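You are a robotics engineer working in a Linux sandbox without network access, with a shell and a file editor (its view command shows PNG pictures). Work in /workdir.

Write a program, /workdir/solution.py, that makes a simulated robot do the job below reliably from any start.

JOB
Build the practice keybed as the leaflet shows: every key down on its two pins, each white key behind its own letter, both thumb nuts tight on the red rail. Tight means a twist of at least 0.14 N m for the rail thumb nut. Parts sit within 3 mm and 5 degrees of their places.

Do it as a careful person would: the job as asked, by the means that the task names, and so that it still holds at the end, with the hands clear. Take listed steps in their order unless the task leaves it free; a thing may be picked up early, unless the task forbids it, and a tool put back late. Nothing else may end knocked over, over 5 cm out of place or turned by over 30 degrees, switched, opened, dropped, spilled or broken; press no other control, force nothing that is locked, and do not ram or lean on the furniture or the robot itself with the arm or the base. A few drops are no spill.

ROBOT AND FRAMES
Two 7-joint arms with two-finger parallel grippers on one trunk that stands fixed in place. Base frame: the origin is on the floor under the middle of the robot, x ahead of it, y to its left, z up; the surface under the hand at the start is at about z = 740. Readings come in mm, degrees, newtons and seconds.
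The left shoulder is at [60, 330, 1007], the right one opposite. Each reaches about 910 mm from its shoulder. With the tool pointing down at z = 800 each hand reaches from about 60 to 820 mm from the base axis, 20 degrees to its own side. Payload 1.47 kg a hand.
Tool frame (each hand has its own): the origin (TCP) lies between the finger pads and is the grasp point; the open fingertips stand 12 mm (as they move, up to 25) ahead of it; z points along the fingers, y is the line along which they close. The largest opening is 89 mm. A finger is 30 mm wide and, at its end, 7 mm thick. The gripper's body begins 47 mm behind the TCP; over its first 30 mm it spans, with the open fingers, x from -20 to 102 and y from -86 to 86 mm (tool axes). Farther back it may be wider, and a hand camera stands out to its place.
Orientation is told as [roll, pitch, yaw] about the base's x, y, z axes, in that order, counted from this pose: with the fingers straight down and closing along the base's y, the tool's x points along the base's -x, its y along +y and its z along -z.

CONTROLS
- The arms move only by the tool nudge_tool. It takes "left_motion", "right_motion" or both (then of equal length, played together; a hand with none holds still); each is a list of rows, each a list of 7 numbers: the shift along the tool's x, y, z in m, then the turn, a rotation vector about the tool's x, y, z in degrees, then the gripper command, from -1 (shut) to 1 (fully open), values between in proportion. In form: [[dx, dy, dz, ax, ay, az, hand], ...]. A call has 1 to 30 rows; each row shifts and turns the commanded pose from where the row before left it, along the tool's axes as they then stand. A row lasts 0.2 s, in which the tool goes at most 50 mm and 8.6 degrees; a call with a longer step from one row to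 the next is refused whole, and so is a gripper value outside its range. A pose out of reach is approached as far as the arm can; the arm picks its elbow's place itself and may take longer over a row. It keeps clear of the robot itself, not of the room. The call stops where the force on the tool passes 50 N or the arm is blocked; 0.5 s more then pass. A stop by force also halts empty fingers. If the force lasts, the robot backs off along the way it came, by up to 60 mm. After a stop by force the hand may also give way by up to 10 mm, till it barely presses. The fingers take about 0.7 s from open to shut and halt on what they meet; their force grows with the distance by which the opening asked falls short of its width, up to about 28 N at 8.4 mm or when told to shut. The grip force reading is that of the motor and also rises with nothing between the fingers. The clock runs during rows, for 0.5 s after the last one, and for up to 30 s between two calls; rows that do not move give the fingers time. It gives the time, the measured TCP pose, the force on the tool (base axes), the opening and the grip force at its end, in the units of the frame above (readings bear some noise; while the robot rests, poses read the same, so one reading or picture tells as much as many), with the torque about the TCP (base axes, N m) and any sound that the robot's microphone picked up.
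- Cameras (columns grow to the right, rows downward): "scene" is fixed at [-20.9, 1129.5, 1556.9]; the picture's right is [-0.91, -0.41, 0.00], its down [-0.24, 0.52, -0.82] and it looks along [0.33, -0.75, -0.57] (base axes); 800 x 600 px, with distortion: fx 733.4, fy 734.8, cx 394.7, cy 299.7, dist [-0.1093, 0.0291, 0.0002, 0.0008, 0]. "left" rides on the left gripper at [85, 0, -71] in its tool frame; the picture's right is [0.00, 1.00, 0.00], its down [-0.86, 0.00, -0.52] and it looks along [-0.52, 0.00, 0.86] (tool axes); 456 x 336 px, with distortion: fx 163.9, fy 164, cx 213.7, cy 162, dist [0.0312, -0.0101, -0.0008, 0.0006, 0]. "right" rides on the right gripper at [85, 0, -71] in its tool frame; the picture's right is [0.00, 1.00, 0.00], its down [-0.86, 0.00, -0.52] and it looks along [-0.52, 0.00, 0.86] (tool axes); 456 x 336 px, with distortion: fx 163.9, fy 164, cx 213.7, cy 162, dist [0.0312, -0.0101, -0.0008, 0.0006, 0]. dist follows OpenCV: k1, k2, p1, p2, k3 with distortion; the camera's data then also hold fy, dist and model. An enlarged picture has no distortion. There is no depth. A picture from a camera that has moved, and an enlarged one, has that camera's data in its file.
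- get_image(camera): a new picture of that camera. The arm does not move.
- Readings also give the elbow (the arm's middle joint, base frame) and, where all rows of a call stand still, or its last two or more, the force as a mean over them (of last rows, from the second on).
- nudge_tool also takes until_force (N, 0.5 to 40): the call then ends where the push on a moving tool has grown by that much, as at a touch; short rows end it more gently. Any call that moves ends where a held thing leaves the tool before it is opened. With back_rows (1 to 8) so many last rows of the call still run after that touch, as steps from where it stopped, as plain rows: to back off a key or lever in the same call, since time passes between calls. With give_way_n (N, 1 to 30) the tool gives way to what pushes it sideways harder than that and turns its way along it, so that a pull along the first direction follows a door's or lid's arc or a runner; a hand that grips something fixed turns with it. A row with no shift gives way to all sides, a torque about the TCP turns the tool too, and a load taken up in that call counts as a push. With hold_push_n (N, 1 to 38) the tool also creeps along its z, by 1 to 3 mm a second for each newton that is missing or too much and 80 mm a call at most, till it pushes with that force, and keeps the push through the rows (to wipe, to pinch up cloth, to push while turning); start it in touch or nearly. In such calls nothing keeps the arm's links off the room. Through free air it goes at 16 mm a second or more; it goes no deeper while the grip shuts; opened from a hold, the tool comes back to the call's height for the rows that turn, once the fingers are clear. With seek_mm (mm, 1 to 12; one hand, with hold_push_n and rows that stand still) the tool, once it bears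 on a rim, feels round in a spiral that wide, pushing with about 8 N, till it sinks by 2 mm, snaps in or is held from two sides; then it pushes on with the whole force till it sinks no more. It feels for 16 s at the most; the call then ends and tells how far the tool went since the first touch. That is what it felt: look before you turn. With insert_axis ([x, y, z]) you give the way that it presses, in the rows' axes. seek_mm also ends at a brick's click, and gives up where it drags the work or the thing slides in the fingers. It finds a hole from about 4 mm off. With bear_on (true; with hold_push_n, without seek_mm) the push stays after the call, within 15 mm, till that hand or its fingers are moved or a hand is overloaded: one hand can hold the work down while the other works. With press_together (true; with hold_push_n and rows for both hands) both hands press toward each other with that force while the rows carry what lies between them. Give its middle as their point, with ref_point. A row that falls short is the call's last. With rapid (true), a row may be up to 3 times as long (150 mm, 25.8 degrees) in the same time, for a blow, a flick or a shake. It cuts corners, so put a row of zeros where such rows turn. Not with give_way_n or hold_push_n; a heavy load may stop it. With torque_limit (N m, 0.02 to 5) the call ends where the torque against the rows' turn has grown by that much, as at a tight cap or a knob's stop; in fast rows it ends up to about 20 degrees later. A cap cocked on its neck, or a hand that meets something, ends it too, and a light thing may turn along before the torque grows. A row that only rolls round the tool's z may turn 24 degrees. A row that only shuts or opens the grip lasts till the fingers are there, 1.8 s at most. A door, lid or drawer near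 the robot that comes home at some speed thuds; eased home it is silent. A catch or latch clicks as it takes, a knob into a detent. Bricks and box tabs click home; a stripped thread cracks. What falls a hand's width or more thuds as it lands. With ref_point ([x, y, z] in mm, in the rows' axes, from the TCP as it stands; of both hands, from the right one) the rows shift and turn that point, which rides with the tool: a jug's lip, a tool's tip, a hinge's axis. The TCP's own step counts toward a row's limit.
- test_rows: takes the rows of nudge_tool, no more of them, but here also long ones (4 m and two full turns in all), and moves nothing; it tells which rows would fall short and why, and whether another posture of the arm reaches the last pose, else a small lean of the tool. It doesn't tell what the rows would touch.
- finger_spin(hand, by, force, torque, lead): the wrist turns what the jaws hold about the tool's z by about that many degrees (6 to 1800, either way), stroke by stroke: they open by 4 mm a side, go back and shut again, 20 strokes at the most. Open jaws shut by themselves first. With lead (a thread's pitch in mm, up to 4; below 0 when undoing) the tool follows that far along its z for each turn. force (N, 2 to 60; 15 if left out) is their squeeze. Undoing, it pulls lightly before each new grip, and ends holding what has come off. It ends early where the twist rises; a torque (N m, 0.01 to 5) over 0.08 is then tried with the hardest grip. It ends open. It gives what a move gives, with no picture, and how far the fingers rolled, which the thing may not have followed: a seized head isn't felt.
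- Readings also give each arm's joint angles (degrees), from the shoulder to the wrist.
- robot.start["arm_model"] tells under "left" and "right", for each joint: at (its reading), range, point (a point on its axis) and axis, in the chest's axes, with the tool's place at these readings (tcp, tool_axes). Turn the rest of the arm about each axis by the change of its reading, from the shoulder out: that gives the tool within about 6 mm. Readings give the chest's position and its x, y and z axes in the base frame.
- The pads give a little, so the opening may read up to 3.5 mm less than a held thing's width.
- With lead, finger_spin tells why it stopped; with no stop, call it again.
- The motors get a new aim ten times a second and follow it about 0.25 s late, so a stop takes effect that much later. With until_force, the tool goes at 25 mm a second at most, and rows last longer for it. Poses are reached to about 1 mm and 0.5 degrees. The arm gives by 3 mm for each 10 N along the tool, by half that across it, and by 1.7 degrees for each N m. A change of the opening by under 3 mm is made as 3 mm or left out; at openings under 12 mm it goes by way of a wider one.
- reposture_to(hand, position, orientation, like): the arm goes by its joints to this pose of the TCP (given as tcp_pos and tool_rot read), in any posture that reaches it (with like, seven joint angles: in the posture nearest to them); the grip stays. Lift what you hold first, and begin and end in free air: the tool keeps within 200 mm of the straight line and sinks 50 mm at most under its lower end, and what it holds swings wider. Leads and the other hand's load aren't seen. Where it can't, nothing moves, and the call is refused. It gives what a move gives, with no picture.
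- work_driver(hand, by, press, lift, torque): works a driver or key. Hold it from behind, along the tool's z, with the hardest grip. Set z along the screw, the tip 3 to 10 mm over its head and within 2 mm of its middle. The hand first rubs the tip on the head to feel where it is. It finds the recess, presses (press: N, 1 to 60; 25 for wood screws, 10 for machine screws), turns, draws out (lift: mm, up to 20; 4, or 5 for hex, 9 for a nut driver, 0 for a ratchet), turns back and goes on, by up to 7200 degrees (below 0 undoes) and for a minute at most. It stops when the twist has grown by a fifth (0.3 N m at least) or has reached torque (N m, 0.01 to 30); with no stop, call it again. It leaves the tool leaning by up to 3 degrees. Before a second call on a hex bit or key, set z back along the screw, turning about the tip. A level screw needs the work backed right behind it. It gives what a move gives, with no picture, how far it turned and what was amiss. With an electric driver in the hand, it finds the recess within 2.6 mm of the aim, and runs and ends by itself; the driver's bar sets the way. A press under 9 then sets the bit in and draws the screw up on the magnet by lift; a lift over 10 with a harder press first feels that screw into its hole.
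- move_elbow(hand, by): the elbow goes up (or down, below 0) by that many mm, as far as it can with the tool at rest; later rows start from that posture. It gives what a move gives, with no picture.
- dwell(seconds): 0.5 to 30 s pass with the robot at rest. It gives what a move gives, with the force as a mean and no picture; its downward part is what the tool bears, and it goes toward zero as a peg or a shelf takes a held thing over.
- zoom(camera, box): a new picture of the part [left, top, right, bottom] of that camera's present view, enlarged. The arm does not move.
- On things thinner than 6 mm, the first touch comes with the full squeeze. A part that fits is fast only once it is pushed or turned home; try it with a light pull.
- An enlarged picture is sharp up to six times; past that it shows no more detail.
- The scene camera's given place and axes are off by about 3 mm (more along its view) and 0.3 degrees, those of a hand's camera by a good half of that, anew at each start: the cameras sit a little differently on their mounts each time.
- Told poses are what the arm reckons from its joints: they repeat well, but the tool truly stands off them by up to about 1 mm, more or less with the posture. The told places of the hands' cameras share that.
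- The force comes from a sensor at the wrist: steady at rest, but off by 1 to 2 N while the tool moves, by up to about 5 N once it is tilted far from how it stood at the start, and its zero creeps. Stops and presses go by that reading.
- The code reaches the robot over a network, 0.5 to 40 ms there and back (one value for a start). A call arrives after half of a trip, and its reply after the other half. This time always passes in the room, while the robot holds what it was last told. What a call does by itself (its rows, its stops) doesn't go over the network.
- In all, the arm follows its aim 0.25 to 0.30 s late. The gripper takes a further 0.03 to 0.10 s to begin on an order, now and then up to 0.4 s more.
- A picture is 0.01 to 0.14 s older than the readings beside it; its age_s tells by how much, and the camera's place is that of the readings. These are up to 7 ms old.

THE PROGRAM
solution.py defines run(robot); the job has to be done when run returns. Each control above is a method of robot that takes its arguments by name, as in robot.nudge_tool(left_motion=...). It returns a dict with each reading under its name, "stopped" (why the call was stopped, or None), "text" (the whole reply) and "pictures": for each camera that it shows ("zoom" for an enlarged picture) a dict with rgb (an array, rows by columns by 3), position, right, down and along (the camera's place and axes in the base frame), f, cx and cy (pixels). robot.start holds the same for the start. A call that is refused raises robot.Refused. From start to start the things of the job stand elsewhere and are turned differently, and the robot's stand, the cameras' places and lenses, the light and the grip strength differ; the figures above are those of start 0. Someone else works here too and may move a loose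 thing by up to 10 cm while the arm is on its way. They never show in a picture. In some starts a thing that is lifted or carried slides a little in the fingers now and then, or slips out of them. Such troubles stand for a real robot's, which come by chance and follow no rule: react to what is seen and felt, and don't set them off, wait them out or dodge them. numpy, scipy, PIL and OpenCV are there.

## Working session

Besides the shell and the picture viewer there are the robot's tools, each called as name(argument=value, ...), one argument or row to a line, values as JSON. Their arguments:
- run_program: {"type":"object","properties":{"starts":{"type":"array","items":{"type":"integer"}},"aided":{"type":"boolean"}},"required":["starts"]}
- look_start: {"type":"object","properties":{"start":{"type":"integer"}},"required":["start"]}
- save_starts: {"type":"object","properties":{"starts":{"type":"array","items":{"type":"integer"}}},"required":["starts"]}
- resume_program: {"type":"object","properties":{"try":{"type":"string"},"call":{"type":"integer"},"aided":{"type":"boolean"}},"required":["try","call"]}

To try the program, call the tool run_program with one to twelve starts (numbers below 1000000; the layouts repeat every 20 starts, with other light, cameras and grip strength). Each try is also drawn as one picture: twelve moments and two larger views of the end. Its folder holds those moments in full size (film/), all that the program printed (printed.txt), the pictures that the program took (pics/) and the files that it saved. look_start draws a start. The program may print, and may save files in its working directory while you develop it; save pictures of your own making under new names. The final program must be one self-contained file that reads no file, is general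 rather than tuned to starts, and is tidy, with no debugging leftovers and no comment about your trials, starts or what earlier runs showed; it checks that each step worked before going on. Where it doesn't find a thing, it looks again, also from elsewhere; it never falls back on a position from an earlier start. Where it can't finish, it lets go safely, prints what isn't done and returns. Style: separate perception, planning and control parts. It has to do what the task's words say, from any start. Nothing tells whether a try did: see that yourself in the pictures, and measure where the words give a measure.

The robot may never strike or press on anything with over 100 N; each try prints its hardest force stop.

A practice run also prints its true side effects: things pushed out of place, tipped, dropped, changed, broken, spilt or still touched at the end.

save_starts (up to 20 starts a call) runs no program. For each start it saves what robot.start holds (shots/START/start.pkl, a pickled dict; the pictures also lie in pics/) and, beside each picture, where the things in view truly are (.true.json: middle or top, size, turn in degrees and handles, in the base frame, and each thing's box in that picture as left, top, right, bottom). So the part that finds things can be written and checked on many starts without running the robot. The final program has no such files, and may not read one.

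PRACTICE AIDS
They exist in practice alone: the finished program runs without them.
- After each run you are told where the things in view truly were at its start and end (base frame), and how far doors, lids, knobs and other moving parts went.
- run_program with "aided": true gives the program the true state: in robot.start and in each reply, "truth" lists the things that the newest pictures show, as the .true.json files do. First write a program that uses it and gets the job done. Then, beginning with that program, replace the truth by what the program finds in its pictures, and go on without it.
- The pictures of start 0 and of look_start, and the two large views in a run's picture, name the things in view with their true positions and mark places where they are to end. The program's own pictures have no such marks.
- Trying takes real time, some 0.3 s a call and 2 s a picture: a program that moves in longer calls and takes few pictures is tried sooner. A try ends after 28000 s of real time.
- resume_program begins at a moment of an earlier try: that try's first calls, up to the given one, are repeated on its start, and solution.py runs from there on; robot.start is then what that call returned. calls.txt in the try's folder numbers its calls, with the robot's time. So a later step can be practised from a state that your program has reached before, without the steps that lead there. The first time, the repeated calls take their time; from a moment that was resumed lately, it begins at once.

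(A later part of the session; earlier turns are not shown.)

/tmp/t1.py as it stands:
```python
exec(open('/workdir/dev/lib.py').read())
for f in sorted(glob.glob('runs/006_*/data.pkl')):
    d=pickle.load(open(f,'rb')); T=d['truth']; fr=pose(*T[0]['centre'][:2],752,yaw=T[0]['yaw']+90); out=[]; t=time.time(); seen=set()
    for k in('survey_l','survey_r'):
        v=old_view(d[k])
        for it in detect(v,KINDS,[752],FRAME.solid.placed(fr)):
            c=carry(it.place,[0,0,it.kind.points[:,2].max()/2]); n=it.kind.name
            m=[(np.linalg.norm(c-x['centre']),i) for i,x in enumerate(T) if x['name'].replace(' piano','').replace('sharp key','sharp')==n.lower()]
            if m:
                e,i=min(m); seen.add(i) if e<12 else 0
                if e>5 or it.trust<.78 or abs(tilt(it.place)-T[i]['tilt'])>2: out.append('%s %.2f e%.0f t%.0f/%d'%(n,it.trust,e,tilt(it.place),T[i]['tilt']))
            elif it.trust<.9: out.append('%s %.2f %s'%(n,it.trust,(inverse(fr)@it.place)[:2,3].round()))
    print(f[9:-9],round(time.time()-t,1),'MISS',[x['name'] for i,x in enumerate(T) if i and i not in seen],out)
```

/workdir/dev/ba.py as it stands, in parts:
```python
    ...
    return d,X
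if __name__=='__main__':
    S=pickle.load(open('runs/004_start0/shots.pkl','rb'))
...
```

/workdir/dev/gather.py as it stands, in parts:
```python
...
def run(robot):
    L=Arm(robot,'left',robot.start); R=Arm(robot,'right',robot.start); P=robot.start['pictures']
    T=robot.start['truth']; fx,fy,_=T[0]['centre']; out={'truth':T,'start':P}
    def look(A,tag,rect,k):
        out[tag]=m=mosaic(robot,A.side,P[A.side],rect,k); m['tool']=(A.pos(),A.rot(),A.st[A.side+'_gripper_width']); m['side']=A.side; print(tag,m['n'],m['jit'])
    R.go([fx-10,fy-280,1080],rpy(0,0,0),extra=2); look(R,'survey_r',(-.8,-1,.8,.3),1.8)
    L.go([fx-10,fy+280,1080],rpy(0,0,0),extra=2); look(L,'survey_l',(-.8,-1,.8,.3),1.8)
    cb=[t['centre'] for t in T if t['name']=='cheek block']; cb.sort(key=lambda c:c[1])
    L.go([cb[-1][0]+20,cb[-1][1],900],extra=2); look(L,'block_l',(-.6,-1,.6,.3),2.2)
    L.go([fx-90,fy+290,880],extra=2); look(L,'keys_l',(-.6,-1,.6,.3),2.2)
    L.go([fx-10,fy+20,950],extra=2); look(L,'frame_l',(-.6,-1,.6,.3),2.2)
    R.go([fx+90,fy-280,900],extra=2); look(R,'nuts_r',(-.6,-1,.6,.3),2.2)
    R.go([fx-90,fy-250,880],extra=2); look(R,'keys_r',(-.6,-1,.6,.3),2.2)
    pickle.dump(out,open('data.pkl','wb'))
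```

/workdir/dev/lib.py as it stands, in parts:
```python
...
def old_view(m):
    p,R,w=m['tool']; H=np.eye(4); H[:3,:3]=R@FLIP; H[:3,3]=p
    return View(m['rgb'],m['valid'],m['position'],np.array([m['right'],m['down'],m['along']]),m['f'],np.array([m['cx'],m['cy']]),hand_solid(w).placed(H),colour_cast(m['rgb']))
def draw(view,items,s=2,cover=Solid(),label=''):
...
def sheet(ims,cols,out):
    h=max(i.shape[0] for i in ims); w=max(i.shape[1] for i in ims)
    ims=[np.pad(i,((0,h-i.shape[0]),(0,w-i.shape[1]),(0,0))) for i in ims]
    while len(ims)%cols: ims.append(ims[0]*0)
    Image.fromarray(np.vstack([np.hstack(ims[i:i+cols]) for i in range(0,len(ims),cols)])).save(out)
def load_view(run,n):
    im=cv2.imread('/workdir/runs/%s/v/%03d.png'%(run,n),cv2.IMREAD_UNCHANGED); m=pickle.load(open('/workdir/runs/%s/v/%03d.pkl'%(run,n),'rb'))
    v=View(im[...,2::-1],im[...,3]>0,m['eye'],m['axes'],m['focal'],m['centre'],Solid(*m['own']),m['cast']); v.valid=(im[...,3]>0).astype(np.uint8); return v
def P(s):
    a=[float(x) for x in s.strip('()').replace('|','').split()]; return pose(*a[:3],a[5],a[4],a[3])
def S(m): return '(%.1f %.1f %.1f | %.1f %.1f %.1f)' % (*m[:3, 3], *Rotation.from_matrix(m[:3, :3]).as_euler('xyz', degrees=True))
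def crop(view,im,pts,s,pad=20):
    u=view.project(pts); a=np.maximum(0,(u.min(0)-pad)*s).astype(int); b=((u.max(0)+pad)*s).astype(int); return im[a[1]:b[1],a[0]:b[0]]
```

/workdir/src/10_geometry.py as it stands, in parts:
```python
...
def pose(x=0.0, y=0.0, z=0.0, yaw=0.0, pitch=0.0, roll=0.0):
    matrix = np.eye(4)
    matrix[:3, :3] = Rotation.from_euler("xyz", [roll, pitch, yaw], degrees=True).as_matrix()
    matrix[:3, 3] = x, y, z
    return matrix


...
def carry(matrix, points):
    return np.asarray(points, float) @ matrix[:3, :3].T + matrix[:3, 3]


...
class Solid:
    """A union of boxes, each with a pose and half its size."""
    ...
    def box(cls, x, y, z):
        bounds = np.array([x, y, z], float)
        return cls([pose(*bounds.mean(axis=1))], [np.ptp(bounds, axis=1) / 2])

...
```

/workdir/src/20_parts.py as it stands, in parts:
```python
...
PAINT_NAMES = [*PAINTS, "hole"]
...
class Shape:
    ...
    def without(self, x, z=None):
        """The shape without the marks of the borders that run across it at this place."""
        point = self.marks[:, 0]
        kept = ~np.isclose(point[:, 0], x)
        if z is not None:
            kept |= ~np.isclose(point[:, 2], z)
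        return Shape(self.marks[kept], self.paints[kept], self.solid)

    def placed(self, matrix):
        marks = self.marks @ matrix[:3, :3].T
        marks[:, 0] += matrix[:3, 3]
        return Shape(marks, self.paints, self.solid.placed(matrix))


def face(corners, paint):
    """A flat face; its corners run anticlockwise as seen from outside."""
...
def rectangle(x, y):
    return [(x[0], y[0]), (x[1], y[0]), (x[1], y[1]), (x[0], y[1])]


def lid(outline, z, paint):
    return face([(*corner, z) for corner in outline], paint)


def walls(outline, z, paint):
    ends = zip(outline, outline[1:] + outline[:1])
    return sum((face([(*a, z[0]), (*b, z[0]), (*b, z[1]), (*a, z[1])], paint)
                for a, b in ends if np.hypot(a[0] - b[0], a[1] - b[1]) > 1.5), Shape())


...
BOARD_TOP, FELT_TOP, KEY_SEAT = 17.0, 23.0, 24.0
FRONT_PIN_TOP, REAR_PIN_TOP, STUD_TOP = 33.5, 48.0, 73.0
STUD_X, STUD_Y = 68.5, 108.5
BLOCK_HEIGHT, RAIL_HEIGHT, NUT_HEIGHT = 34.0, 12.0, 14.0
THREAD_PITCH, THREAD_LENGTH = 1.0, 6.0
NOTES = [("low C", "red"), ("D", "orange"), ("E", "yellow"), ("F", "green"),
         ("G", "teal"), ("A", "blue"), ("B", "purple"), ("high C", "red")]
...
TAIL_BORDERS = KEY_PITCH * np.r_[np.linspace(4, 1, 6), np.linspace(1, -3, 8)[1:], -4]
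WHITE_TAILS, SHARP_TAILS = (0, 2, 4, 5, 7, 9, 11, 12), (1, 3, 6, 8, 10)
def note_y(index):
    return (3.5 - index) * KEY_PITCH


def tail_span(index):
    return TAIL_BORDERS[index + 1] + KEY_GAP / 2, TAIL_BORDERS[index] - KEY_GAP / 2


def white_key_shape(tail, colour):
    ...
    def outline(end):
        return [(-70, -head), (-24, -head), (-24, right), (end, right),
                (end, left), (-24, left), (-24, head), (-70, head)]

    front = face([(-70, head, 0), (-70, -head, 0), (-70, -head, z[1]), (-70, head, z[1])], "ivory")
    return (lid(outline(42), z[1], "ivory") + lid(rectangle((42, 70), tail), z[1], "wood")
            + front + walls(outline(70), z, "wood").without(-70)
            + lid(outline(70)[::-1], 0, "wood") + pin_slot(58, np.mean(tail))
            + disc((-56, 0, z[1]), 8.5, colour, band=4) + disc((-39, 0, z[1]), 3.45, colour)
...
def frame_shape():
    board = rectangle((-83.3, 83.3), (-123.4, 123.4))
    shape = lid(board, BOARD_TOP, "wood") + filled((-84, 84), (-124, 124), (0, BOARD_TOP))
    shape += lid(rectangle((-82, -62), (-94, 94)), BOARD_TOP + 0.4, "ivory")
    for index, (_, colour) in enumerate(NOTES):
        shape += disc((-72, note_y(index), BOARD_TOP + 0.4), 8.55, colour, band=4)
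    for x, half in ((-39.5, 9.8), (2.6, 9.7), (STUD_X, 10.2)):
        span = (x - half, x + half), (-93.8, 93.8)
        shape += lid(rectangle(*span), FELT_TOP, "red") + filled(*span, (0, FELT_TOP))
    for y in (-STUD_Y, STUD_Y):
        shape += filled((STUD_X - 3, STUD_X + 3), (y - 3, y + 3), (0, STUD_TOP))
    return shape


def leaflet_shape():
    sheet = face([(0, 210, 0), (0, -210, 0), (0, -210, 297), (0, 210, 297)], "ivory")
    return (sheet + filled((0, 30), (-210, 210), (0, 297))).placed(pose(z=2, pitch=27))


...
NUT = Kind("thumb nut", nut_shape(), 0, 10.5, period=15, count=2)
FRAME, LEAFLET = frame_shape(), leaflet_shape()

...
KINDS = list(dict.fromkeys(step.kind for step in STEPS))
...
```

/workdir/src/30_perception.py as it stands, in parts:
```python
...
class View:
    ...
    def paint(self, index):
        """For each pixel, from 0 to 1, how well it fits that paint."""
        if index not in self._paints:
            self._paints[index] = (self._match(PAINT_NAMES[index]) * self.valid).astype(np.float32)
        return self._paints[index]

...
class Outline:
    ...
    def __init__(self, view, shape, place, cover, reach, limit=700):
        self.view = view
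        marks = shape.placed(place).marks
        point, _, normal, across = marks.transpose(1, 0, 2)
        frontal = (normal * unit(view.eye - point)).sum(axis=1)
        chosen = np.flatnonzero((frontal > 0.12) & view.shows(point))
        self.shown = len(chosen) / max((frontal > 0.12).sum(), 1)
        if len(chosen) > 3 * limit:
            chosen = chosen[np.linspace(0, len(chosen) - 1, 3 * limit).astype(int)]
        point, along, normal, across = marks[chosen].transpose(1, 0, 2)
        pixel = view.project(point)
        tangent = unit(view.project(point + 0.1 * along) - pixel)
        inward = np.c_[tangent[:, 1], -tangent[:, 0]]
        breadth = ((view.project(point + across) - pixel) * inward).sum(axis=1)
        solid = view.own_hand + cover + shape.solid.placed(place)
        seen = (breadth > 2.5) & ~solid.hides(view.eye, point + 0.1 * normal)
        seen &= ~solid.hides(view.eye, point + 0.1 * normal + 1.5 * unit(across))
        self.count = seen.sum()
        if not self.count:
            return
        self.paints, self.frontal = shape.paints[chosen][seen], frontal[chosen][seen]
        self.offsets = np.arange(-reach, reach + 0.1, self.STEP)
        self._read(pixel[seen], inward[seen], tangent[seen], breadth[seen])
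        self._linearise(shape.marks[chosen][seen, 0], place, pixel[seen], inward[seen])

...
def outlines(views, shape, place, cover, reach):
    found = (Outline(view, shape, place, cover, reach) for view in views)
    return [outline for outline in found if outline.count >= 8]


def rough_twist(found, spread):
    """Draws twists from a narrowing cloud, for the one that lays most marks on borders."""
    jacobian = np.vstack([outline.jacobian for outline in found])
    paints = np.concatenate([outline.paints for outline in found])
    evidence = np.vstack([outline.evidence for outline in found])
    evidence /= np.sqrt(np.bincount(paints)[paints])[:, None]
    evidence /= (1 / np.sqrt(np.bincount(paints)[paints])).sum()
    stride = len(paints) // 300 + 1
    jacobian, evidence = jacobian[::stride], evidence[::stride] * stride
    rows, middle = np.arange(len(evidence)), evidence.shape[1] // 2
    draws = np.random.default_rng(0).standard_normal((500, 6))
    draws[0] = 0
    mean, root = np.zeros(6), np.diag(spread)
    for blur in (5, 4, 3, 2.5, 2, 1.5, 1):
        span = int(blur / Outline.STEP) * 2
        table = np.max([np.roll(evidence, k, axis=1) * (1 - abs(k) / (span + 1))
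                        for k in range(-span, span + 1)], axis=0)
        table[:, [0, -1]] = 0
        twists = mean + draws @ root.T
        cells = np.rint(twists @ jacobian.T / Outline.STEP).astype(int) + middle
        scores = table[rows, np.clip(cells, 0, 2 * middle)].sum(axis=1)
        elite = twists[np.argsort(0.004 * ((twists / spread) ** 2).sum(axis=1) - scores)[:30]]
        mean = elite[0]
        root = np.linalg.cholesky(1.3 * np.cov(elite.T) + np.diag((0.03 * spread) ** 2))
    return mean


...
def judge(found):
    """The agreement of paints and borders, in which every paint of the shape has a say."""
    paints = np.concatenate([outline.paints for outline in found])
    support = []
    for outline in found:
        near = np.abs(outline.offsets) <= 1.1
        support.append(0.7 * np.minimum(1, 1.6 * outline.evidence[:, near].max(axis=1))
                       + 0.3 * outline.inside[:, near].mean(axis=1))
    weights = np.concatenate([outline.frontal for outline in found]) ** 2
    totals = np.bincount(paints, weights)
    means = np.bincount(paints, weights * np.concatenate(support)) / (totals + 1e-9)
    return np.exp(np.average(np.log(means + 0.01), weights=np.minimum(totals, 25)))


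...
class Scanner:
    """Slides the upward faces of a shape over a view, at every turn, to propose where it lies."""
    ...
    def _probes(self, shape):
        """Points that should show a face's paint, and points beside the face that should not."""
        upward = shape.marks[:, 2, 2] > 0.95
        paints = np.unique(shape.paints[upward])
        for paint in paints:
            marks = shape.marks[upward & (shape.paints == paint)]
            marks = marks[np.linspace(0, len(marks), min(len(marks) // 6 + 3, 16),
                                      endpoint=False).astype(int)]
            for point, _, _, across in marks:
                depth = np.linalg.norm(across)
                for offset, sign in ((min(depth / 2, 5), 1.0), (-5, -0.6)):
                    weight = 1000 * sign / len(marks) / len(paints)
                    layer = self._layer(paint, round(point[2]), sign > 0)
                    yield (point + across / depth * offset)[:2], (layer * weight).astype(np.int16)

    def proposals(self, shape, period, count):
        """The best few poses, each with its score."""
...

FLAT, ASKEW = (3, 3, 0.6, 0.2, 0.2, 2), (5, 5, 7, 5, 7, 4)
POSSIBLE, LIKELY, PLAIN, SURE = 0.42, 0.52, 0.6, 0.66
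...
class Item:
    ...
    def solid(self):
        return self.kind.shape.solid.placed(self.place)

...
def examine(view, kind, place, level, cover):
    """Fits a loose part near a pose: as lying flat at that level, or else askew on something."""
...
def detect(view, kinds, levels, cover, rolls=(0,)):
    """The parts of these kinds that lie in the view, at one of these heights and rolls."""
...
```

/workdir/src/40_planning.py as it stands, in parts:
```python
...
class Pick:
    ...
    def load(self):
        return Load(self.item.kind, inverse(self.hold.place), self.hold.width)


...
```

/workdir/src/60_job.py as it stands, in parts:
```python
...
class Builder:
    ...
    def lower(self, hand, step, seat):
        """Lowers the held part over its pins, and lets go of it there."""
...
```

View /tmp/o.png

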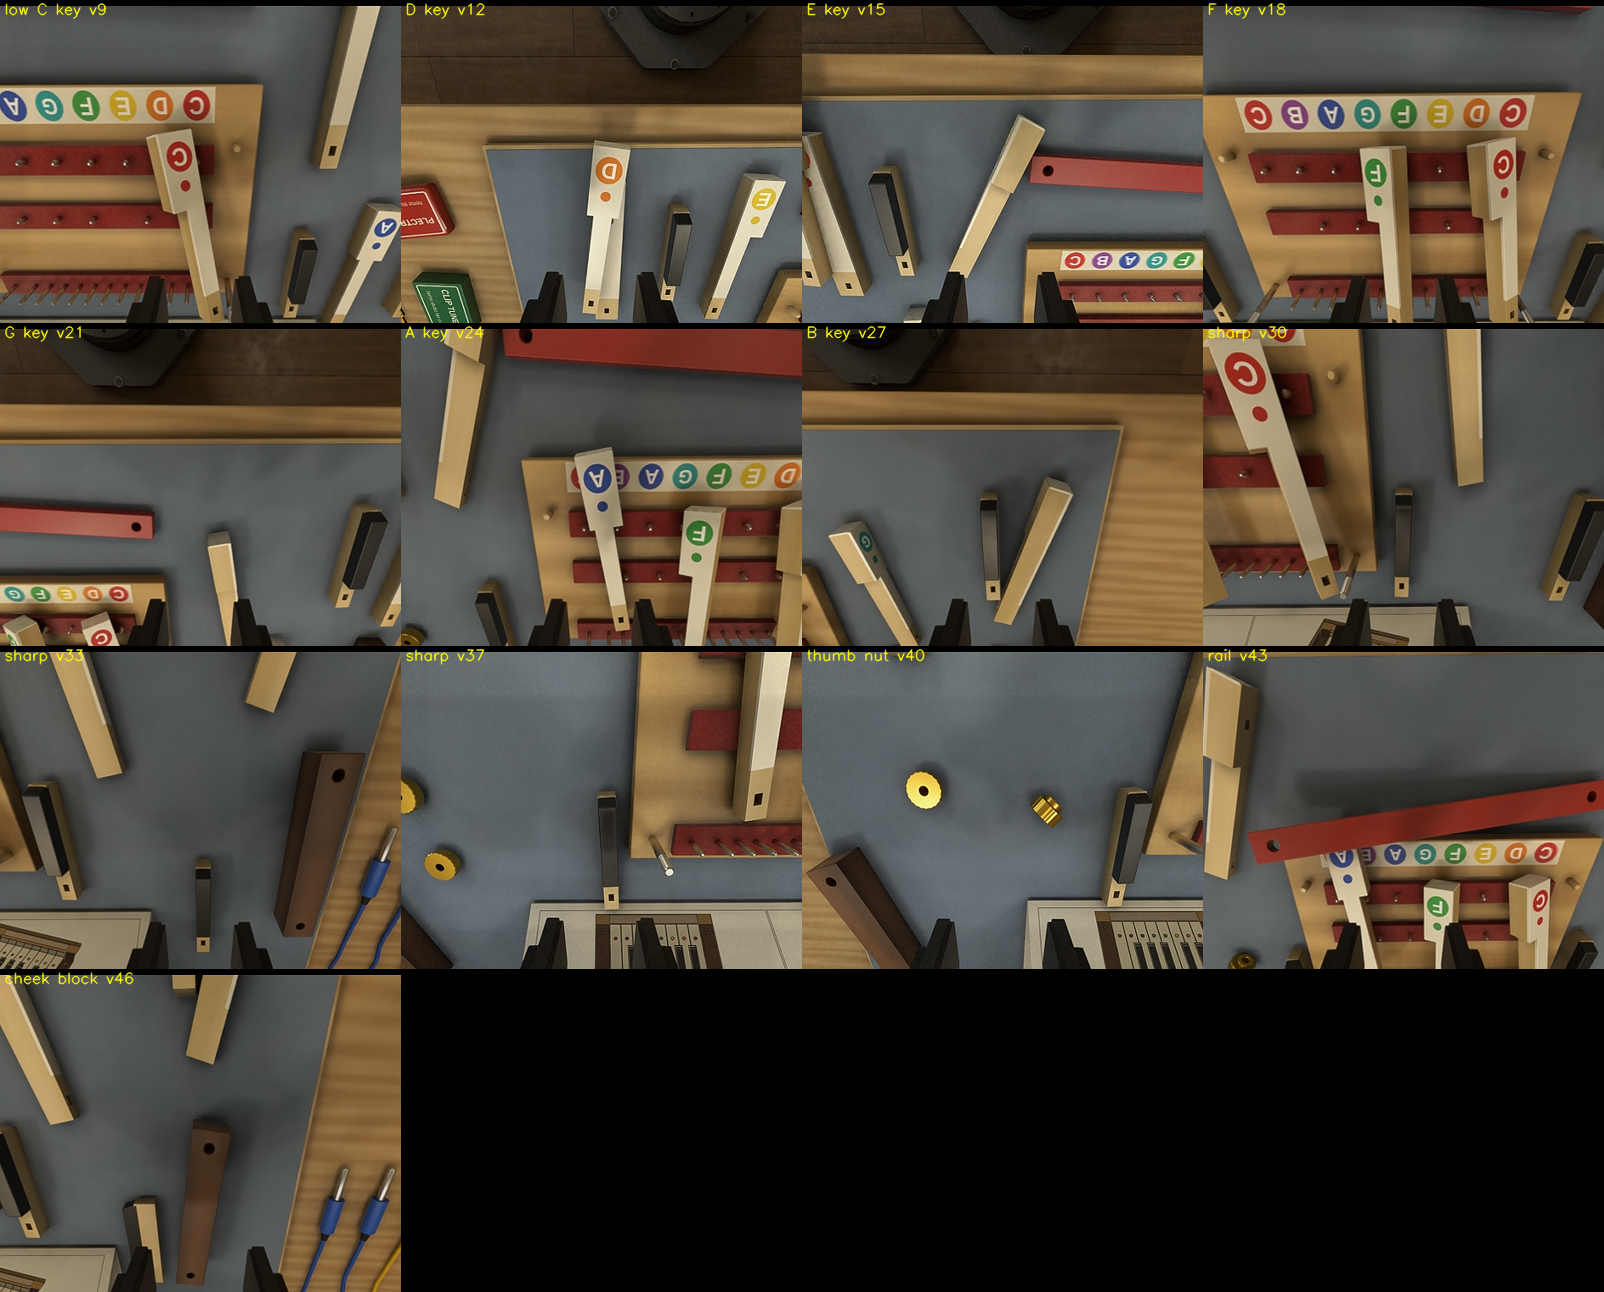

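```bash
cd /workdir && python3 - <<'EOF'
def sub(path, old, new):
    s = open(path).read(); assert s.count(old) == 1, (path, old, s.count(old)); open(path, 'w').write(s.replace(old, new))
p = 'src/20_parts.py'
sub(p, '''def leaflet_shape():''', '''def pins_solid():
    tails = [np.mean(tail_span(slot)) for slot in range(len(TAIL_BORDERS) - 1)]
    pins = ([(FELT_X[0], note_y(index), FRONT_PIN_TOP) for index in range(len(NOTES))]
            + [(FELT_X[1], tails[slot], FRONT_PIN_TOP) for slot in SHARP_TAILS]
            + [(FELT_X[2], y, REAR_PIN_TOP) for y in tails])
    return sum((Solid.box((x - 1.6, x + 1.6), (y - 1.6, y + 1.6), (FELT_TOP, top))
                for x, y, top in pins), Solid())


def leaflet_shape():''')
sub(p, "for x, half in ((-39.5, 9.8), (2.6, 9.7), (STUD_X, 10.2)):", "for x, half in zip(FELT_X, (9.8, 9.7, 10.2)):")
sub(p, "STUD_X, STUD_Y = 68.5, 108.5\n", "STUD_X, STUD_Y = 68.5, 108.5\nFELT_X = -39.5, 2.6, STUD_X\n")
sub(p, "FRAME, LEAFLET = frame_shape(), leaflet_shape()", "FRAME, PINS, LEAFLET = frame_shape(), pins_solid(), leaflet_shape()")
p = 'src/30_perception.py'
sub(p, "upward = shape.marks[:, 2, 2] > 0.95", "upward = shape.marks[:, 2, 2] > 0.8")
EOF
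cat > /tmp/a1.py <<'EOF'
exec(open('/workdir/dev/lib.py').read())
run='016_start41'; D=pickle.load(open('runs/%s/drops.pkl'%run,'rb')); K={k.name:k for k in KINDS}
ASKEW=(5,5,7,9,7,4)
out=[]; ims=[]
for d in D[:7]+D[11:12]:
    kind=K[d['kind']]; fr=d['frame']; cover=FRAME.solid.placed(fr)
    T=[t for t in d['truth'] if t['name'].startswith(d['kind'].split()[0].lower()+' ')]
    for n in d['views']:
        v=load_view(run,n); t=time.time()
        its=detect(v,[kind],fr[2,3]+np.array([0,-12,20,38]),cover,range(0,360,30))
        print(d['kind'],n,'%.1fs'%(time.time()-t),T and T[0]['centre'])
        for it in its[:4]:
            c=carry(it.place,[0,0,9]); print('    %.2f'%it.trust,S(it.place),'e%.0f'%np.linalg.norm(c-T[0]['centre']) if T else '')
        ims.append(draw(v,[(kind.shape,it.place,'%.2f'%it.trust) for it in its if it.trust>.6],s=0.85,label='%s v%d'%(d['kind'],n)))
sheet(ims,4,'/tmp/o.png')
EOF
python3 /tmp/a1.py
```

```text
low C key 8 26.3s [524.0, 155.0, 799.0]
    0.90 (525.4 149.9 792.4 | -29.5 -7.0 10.2) e2
    0.78 (478.8 50.7 796.2 | -79.8 -5.5 -90.4) e110
    0.55 (514.9 -17.7 791.4 | 174.4 -2.1 1.8) e175
    0.52 (498.6 -2.7 810.6 | 166.0 -5.1 4.1) e162
low C key 9 15.6s [524.0, 155.0, 799.0]
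    0.80 (523.4 165.5 787.4 | 22.0 -5.9 10.2) e8
D key 11 31.1s [388.0, -217.0, 779.0]
    0.96 (388.2 -216.9 767.6 | 0.3 -0.2 -7.3) e2
    0.73 (304.4 -113.0 800.2 | -90.0 -0.0 89.5) e141
    0.60 (305.6 -224.1 795.9 | -160.1 -1.8 -86.7) e80
    0.58 (313.7 -237.4 758.6 | -160.5 6.0 -86.4) e79
D key 12 32.6s [388.0, -217.0, 779.0]
    0.98 (387.6 -216.9 769.7 | -0.8 0.7 -7.3) e0
    0.81 (297.7 -170.4 806.2 | 79.9 5.1 89.4) e98
    0.67 (315.0 -159.4 752.8 | -91.9 5.2 89.7) e104
    0.60 (309.6 -205.7 796.6 | 174.4 -3.8 -87.7) e80
E key 14 30.9s [399.0, -79.0, 763.0]
    0.96 (403.0 -70.5 762.2 | 90.0 0.0 -25.7) e1
    0.71 (390.6 -67.9 782.3 | 90.0 -0.0 -25.6) e23
    0.67 (480.3 -31.6 800.3 | -90.0 -0.0 -179.7) e97
    0.56 (380.0 -69.1 807.1 | -180.0 -0.0 152.2) e41
E key 15 37.7s [399.0, -79.0, 763.0]
    0.92 (411.4 -70.2 740.6 | 88.1 -0.6 -25.8) e24
    0.77 (324.2 -47.8 791.2 | -92.0 3.7 90.1) e94
    0.73 (404.8 -69.2 750.1 | -90.0 -0.0 152.8) e13
    0.56 (404.0 -68.4 791.9 | -135.5 7.6 151.9) e23
F key 17 34.6s [529.0, 80.0, 797.0]
    0.93 (528.8 83.1 790.6 | 30.4 -5.2 2.3) e2
    0.63 (498.3 -11.5 800.3 | -64.8 -1.6 179.6) e104
    0.60 (398.0 -82.3 774.3 | 119.5 0.5 154.8) e203
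    0.57 (402.7 -77.7 749.2 | -81.2 -0.7 157.5) e216
F key 18 20.8s [529.0, 80.0, 797.0]
    0.89 (529.6 83.6 789.0 | 32.6 -6.3 2.5) e1
    0.79 (575.8 201.7 754.8 | -178.0 -1.9 8.5) e140
    0.54 (501.8 -10.8 799.5 | 169.6 -5.2 4.0) e96
    0.53 (520.6 99.6 782.2 | -90.0 -0.0 -177.4) e20
G key 20 35.4s [458.0, 261.0, 762.0]
    0.92 (465.9 251.9 750.2 | -90.0 -0.0 10.4) e13
    0.89 (451.7 267.8 769.7 | 88.6 6.8 10.7) e9
    0.79 (295.2 337.3 800.2 | 90.0 0.0 89.9) e176
    0.63 (305.4 196.1 807.0 | 180.0 -0.0 87.8) e170
G key 21 28.3s [458.0, 261.0, 762.0]
    0.89 (467.7 251.6 740.8 | -84.8 4.3 10.3) e22
    0.87 (460.9 251.0 762.3 | -90.0 0.0 10.6) e2
    0.85 (301.3 177.0 789.7 | -88.4 -8.2 -90.1) e172
    0.67 (318.1 191.3 765.7 | -89.3 2.1 90.1) e164
A key 23 29.3s [494.0, 15.0, 785.0]
    1.00 (494.6 13.4 776.5 | -2.2 0.7 10.0) e2
    0.92 (403.6 -71.3 762.0 | 90.0 0.0 -25.1) e135
    0.79 (400.1 -67.9 775.5 | 64.9 9.3 -27.2) e133
    0.63 (495.1 -21.3 800.2 | -90.0 -0.0 -179.4) e48
A key 24 24.0s [494.0, 15.0, 785.0]
    1.00 (495.2 13.3 776.0 | -4.7 0.4 10.0) e2
    0.54 (415.2 -87.0 747.3 | -169.2 -9.1 143.1) e139
B key 26 31.1s [421.0, 392.0, 761.0]
    0.91 (429.4 400.6 759.9 | 99.0 0.9 -17.2) e6
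    0.87 (463.0 263.4 751.4 | 81.9 -2.0 12.7) e144
    0.85 (421.5 399.1 773.5 | 91.1 4.8 -15.3) e13
    0.82 (296.1 277.9 806.5 | -88.1 -6.9 -90.5) e169
B key 27 30.9s [421.0, 392.0, 761.0]
    0.89 (436.7 402.0 745.8 | 99.7 -5.7 -18.8) e21
    0.85 (421.8 397.7 773.5 | 101.9 5.1 -14.9) e11
    0.80 (320.0 328.8 778.4 | 85.7 -9.8 -89.4) e128
    0.60 (457.5 266.7 762.2 | 90.0 -0.0 12.1) e139
rail 42 13.3s []
    0.81 (414.6 64.7 770.9 | 0.0 0.0 98.9) 
    0.64 (422.4 80.0 739.1 | -0.0 -0.0 98.5) 
    0.62 (407.1 70.8 756.5 | 88.4 1.0 98.0) 
    0.60 (397.4 73.0 797.2 | 83.2 -1.4 98.7) 
rail 43 7.3s []
    0.92 (414.5 71.8 773.8 | -10.4 9.6 95.7) 
    0.69 (420.6 79.2 739.7 | -8.4 -5.2 99.0) 
    0.65 (404.7 84.2 805.0 | 134.0 9.0 95.9) 
```

```bash
cd /workdir && cp -r src /tmp/src_before_groups && python3 - <<'EOF'
def sub(path, old, new):
    s = open(path).read(); assert s.count(old) == 1, (path, old, s.count(old)); open(path, 'w').write(s.replace(old, new))
p = 'src/30_perception.py'
sub(p, '''        self.offsets = np.arange(-reach''', '''        self.groups = 2 * self.paints + (np.abs(shape.marks[chosen][seen, 1, 0]) < 0.7)
        self.offsets = np.arange(-reach''')
sub(p, '''    paints = np.concatenate([outline.paints for outline in found])
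    evidence = np.vstack([outline.evidence for outline in found])
    evidence /= np.sqrt(np.bincount(paints)[paints])[:, None]
    evidence /= (1 / np.sqrt(np.bincount(paints)[paints])).sum()
    stride = len(paints) // 300 + 1
''', '''    groups = np.concatenate([outline.groups for outline in found])
    weights = 1 / np.sqrt(np.bincount(groups)[groups])
    evidence = np.vstack([outline.evidence for outline in found]) * weights[:, None] / weights.sum()
    stride = len(groups) // 300 + 1
''')
sub(p, '''    """The agreement of paints and borders, in which every paint of the shape has a say."""
    paints = np.concatenate([outline.paints for outline in found])''', '''    """The agreement of paints and borders; each paint has a say, lengthwise and crosswise."""
    groups = np.concatenate([outline.groups for outline in found])''')
sub(p, '''    totals = np.bincount(paints, weights)
    means = np.bincount(paints, weights''', '''    totals = np.bincount(groups, weights)
    means = np.bincount(groups, weights''')
sub(p, "(5, 5, 7, 5, 7, 4)", "(5, 5, 7, 9, 7, 4)")
EOF
(python3 /tmp/a1.py > /tmp/a1.out &) ; python3 /tmp/t1.py; sleep 400; cat /tmp/a1.out
```

```text
start0 12.5 MISS [] ['sharp 0.58 e97 t0/0']
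start105 16.3 MISS ['cheek block'] ['cheek block 0.54 e24 t3/82', 'sharp 0.88 e5 t0/0']
start126 13.6 MISS [] ['cheek block 0.88 e4 t4/7', 'sharp 0.60 e72 t0/0']
start147 15.8 MISS [] []
start168 14.3 MISS [] ['sharp 0.54 e98 t0/0']
start189 13.0 MISS [] []
start21 16.3 MISS [] []
start210 16.3 MISS [] ['thumb nut 0.88 [  54. -297.]']
start231 13.7 MISS [] []
start42 13.6 MISS [] []
start63 13.4 MISS [] []
start84 13.4 MISS ['b piano key'] []
low C key 8 37.9s [524.0, 155.0, 799.0]
    0.91 (525.4 149.9 792.4 | -29.5 -7.0 10.2) e2
    0.72 (478.8 50.8 796.2 | -79.7 -5.7 -90.5) e110
    0.56 (411.3 248.7 751.0 | 0.0 0.0 -1.3) e152
    0.53 (498.6 -2.8 810.4 | 166.1 -4.9 4.0) e162
low C key 9 32.1s [524.0, 155.0, 799.0]
    0.89 (526.2 150.1 791.3 | -29.9 -7.6 10.2) e1
    0.56 (502.6 173.5 800.2 | 90.0 0.0 -179.8) e35
D key 11 45.0s [388.0, -217.0, 779.0]
    0.96 (388.2 -216.9 767.6 | 0.3 -0.2 -7.3) e2
    0.56 (304.4 -112.7 800.2 | -90.0 -0.0 89.5) e141
    0.56 (502.6 -5.2 798.4 | -53.9 -3.6 -92.5) e246
    0.55 (383.5 -210.6 788.9 | -0.0 0.0 -0.1) e20
D key 12 50.2s [388.0, -217.0, 779.0]
    0.97 (387.9 -216.6 769.2 | 0.0 0.4 -7.3) e1
    0.65 (296.8 -177.9 810.8 | 80.6 0.4 90.1) e97
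E key 14 26.7s [399.0, -79.0, 763.0]
    0.93 (403.0 -70.5 762.2 | 90.0 0.0 -25.7) e1
    0.67 (480.3 -31.6 800.3 | -90.0 -0.0 -179.7) e97
    0.65 (391.6 -66.6 782.2 | 90.0 -0.0 -27.4) e23
    0.57 (386.6 -213.6 770.2 | 0.1 1.3 -5.3) e136
E key 15 33.6s [399.0, -79.0, 763.0]
    0.83 (411.9 -70.1 739.5 | 89.8 -1.0 -26.0) e25
    0.79 (403.8 -70.7 762.3 | 90.0 -0.0 -25.7) e1
    0.53 (323.9 -96.2 800.3 | 90.0 0.0 -89.8) e94
F key 17 31.5s [529.0, 80.0, 797.0]
    0.93 (528.9 83.1 790.5 | 30.3 -5.2 2.3) e2
    0.62 (395.2 -87.1 766.8 | -109.1 0.1 -26.4) e208
    0.61 (498.2 -11.4 800.5 | -64.8 -1.7 179.5) e104
    0.61 (411.3 249.0 750.5 | -0.1 0.7 -1.2) e209
F key 18 13.8s [529.0, 80.0, 797.0]
    0.88 (529.5 83.7 789.1 | 32.7 -5.9 2.5) e1
    0.79 (575.8 201.7 754.8 | -178.0 -1.9 8.5) e140
    0.53 (520.6 99.6 782.2 | -90.0 -0.0 -177.4) e20
G key 20 25.8s [458.0, 261.0, 762.0]
    0.89 (468.0 252.2 750.3 | -90.0 -0.0 10.4) e14
    0.83 (451.7 267.8 770.0 | 88.5 7.1 10.7) e10
    0.64 (313.4 339.6 800.2 | -90.0 0.0 89.7) e177
    0.53 (410.3 415.5 751.0 | 0.0 -0.0 -2.2) e162
G key 21 25.7s [458.0, 261.0, 762.0]
    0.83 (460.9 251.0 762.3 | -90.0 0.0 10.6) e2
    0.82 (467.7 251.6 740.8 | -84.8 4.3 10.3) e22
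    0.66 (318.9 278.3 782.2 | -87.8 0.6 89.8) e151
A key 23 27.1s [494.0, 15.0, 785.0]
    0.99 (494.5 14.0 776.5 | 0.0 0.6 10.0) e1
    0.92 (403.6 -71.3 762.0 | 90.0 0.0 -25.1) e135
    0.88 (400.8 -68.3 774.2 | 68.6 6.9 -27.2) e133
    0.62 (495.1 -21.3 800.2 | -90.0 -0.0 -179.4) e48
A key 24 19.6s [494.0, 15.0, 785.0]
    0.99 (495.1 14.5 775.8 | -0.7 0.2 10.1) e1
B key 26 33.8s [421.0, 392.0, 761.0]
    0.82 (463.0 263.3 751.4 | 82.0 -2.1 12.8) e144
    0.82 (429.3 400.6 760.2 | 99.5 1.0 -17.3) e6
    0.77 (419.4 398.3 780.0 | 90.5 7.9 -14.7) e19
    0.62 (451.7 274.8 778.0 | 89.7 0.1 10.6) e131
B key 27 39.5s [421.0, 392.0, 761.0]
    0.79 (421.8 397.7 773.5 | 101.8 5.1 -14.9) e11
    0.73 (426.8 388.6 736.7 | 72.8 -9.1 164.6) e24
    0.58 (457.5 267.6 762.2 | 90.0 -0.0 11.0) e139
    0.56 (320.3 324.4 782.3 | 90.0 -0.0 -89.6) e131
rail 42 7.3s []
    0.82 (413.2 70.1 783.1 | 164.5 6.0 96.8) 
    0.65 (422.4 80.0 739.1 | -0.0 -0.0 98.5) 
    0.61 (407.1 70.8 756.6 | 88.5 1.0 98.0) 
    0.58 (397.4 73.1 797.1 | 83.7 -1.3 98.7) 
rail 43 6.8s []
    0.93 (414.5 71.9 773.8 | -10.4 9.6 95.7) 
    0.71 (407.4 61.9 763.0 | 82.8 7.5 96.1) 
    0.59 (396.4 75.8 799.0 | 90.0 -0.0 97.8) 
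```

```bash
cd /workdir && cat > /tmp/a2.py <<'EOF'
exec(open('/workdir/dev/lib.py').read())
run='016_start41'; K={k.name:k for k in KINDS}; ims=[]
def report(v,shape,place,cover=Solid()):
    o=outlines([v],shape,place,cover,2)[0]; near=np.abs(o.offsets)<=1.1
    s=0.7*np.minimum(1,1.6*o.evidence[:,near].max(1))+0.3*o.inside[:,near].mean(1)
    return ' '.join('%s%s:%.2f(%.0f)'%(PAINT_NAMES[g//2],'LX'[g%2],np.average(s[o.groups==g],weights=o.frontal[o.groups==g]**2),(o.frontal[o.groups==g]**2).sum()) for g in np.unique(o.groups))
if __name__=='__main__':
  for k,n,p in [('E key',15,'403.8 -70.7 762.3 | 90.0 -0.0 -25.7'),('E key',15,'411.9 -70.1 739.5 | 89.8 -1.0 -26.0'),('G key',21,'460.9 251.0 762.3 | -90.0 0.0 10.6'),('B key',27,'421.8 397.7 773.5 | 101.8 5.1 -14.9'),('B key',27,'424.0 400.6 763.2 | 90 0 -16')]:
    v=load_view(run,n); kind=K[k]; pl=P(p); print(k,n,report(v,kind.shape,pl))
    im=draw(v,[(kind.shape,pl,'')],s=3); ims.append(crop(v,im,carry(pl,kind.points),3,pad=12))
  sheet(ims,5,'/tmp/o.png')
EOF
python3 /tmp/a2.py
```

```text
E key 15 woodL:0.82(65) woodX:0.72(9)
E key 15 woodL:0.96(67) woodX:0.61(14)
G key 21 ivoryX:0.97(7) woodL:0.88(33) woodX:0.48(7)
B key 27 ivoryX:0.64(2) woodL:0.95(55) woodX:0.57(13)
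B key 27 ivoryL:0.11(2) ivoryX:0.31(2) woodL:0.76(60) woodX:0.57(14) purpleL:0.00(0) purpleX:0.02(0)
```

View /tmp/o.png

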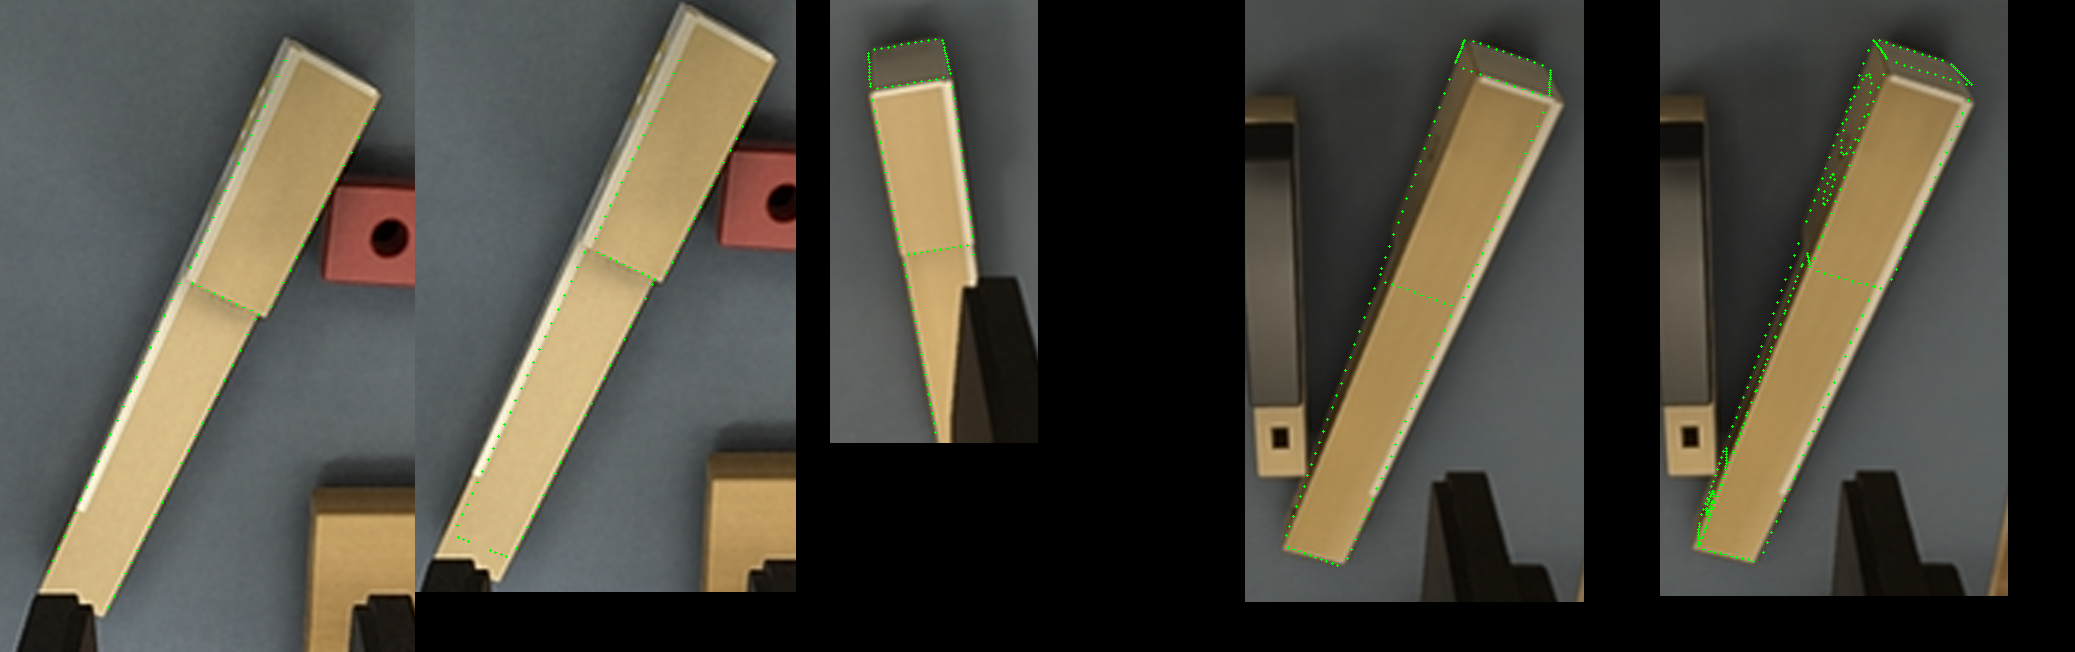

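```bash
cd /workdir && python3 - <<'EOF'
def sub(path, old, new):
    s = open(path).read(); assert s.count(old) == 1, (path, old, s.count(old)); open(path, 'w').write(s.replace(old, new))
p = 'src/20_parts.py'
sub(p, '''        return [(-70, -head), (-24, -head), (-24, right), (end, right),
                (end, left), (-24, left), (-24, head), (-70, head)]

    front = face([(-70, head, 0), (-70, -head, 0), (-70, -head, z[1]), (-70, head, z[1])], "ivory")
    return (lid(outline(42), z[1], "ivory") + lid(rectangle((42, 70), tail), z[1], "wood")
            + front + walls(outline(70), z, "wood").without(-70)
''', '''        right_notch = [(-24, -head), (-24, right)] if right > 1 - head else []
        left_notch = [(-24, left), (-24, head)] if left < head - 1 else []
        return [(-70, -head), *right_notch, (end, right), (end, left), *left_notch, (-70, head)]

    veneer = (lid(outline(42), z[1], "ivory")
              + walls(outline(42), (z[1] - 2.2, z[1]), "ivory").without(-70).without(42)
              + walls(rectangle((-70, -68), (-head, head)), z, "ivory").without(-68))
    return (veneer + lid(rectangle((42, 70), tail), z[1], "wood")
            + walls(outline(70), z, "wood").without(-70)
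''')
EOF
python3 /tmp/a2.py
cat > /tmp/a3.py <<'EOF'
exec(open('/tmp/a2.py').read().split("if __name__")[0])
d=pickle.load(open('runs/006_start84/data.pkl','rb')); T=d['truth']; fr=pose(*T[0]['centre'][:2],752,yaw=T[0]['yaw']+90)
t=[x for x in T if x['name'].startswith('b p')][0]; print(t)
v=old_view(d['survey_l']); kind=K['B key']; pl=pose(*t['centre'][:2],752,yaw=t['yaw']+90)
it=examine(v,kind,pl,752,Solid()); print(it.trust,S(it.place),report(v,kind.shape,it.place))
print([(s,S(p)) for s,p in Scanner(v,752).proposals(kind.shape,360,2)])
print([(i.kind.name,round(i.trust,2),S(i.place)) for i in detect(v,KINDS,[752],FRAME.solid.placed(fr))])
EOF
python3 /tmp/a3.py
```

```text
E key 15 ivoryL:0.93(68) ivoryX:0.77(13) woodL:0.82(65) woodX:0.72(9)
E key 15 ivoryL:0.08(69) ivoryX:0.03(13) woodL:0.96(67) woodX:0.61(14)
G key 21 ivoryL:1.00(30) ivoryX:0.88(17) woodL:0.88(33) woodX:0.48(7)
B key 27 ivoryL:0.11(58) ivoryX:0.43(14) woodL:0.95(55) woodX:0.57(13)
B key 27 ivoryL:0.11(63) ivoryX:0.32(13) woodL:0.76(60) woodX:0.57(14) purpleL:0.00(0) purpleX:0.02(0)
{'name': 'b piano key', 'centre': [296.0, 519.0, 761.0], 'size': [22.0, 140.0, 18.0], 'yaw': 92.0, 'tilt': 0, 'foot_top_z': [752.0, 770.0]}
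0.8850184637952707 (296.0 520.6 752.3 | 0.0 -0.0 -178.2) ivoryL:0.85(58) ivoryX:0.99(25) woodL:0.96(12) woodX:0.97(8) purpleL:0.98(15) purpleX:0.97(16) holeL:0.70(1) holeX:0.11(4)
[(np.int16(650), '(299.3 533.3 752.0 | 0.0 0.0 165.0)'), (np.int16(602), '(321.8 350.8 752.0 | 0.0 0.0 3.0)')]
[('sharp', np.float64(1.0), '(321.1 460.7 752.1 | -0.0 -0.0 1.3)'), ('sharp', np.float64(0.99), '(495.4 458.6 752.0 | 0.0 -0.0 -1.9)'), ('low C key', np.float64(0.98), '(320.0 404.4 752.4 | -0.0 0.0 -4.7)'), ('G key', np.float64(0.96), '(319.3 348.2 752.5 | -0.0 0.0 -0.7)'), ('A key', np.float64(0.95), '(494.0 402.3 752.3 | -0.0 -0.1 -4.8)'), ('cheek block', np.float64(0.94), '(581.4 554.9 751.3 | -6.2 4.0 32.1)'), ('sharp', np.float64(0.9), '(493.8 345.6 752.0 | -0.0 -0.0 0.6)')]
```

```bash
cd /workdir && cat >> /tmp/a3.py <<'EOF'
sc=Scanner(v,752); p=sc.proposals(kind.shape,360,2)[0][1]
im=draw(v,[(kind.shape,p,''),],s=3); a=crop(v,im,carry(pl,kind.points),3,pad=40)
ims=[a]
for pn in ('ivory','wood','hole'):
    g=cv2.resize((v.paint(PAINT_NAMES.index(pn))*255).astype(np.uint8),None,fx=3,fy=3); ims.append(crop(v,np.dstack([g]*3),carry(pl,kind.points),3,pad=40))
sheet(ims,4,'/tmp/o.png')
EOF
python3 /tmp/a3.py >/dev/null
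```

```text
(no output)
```

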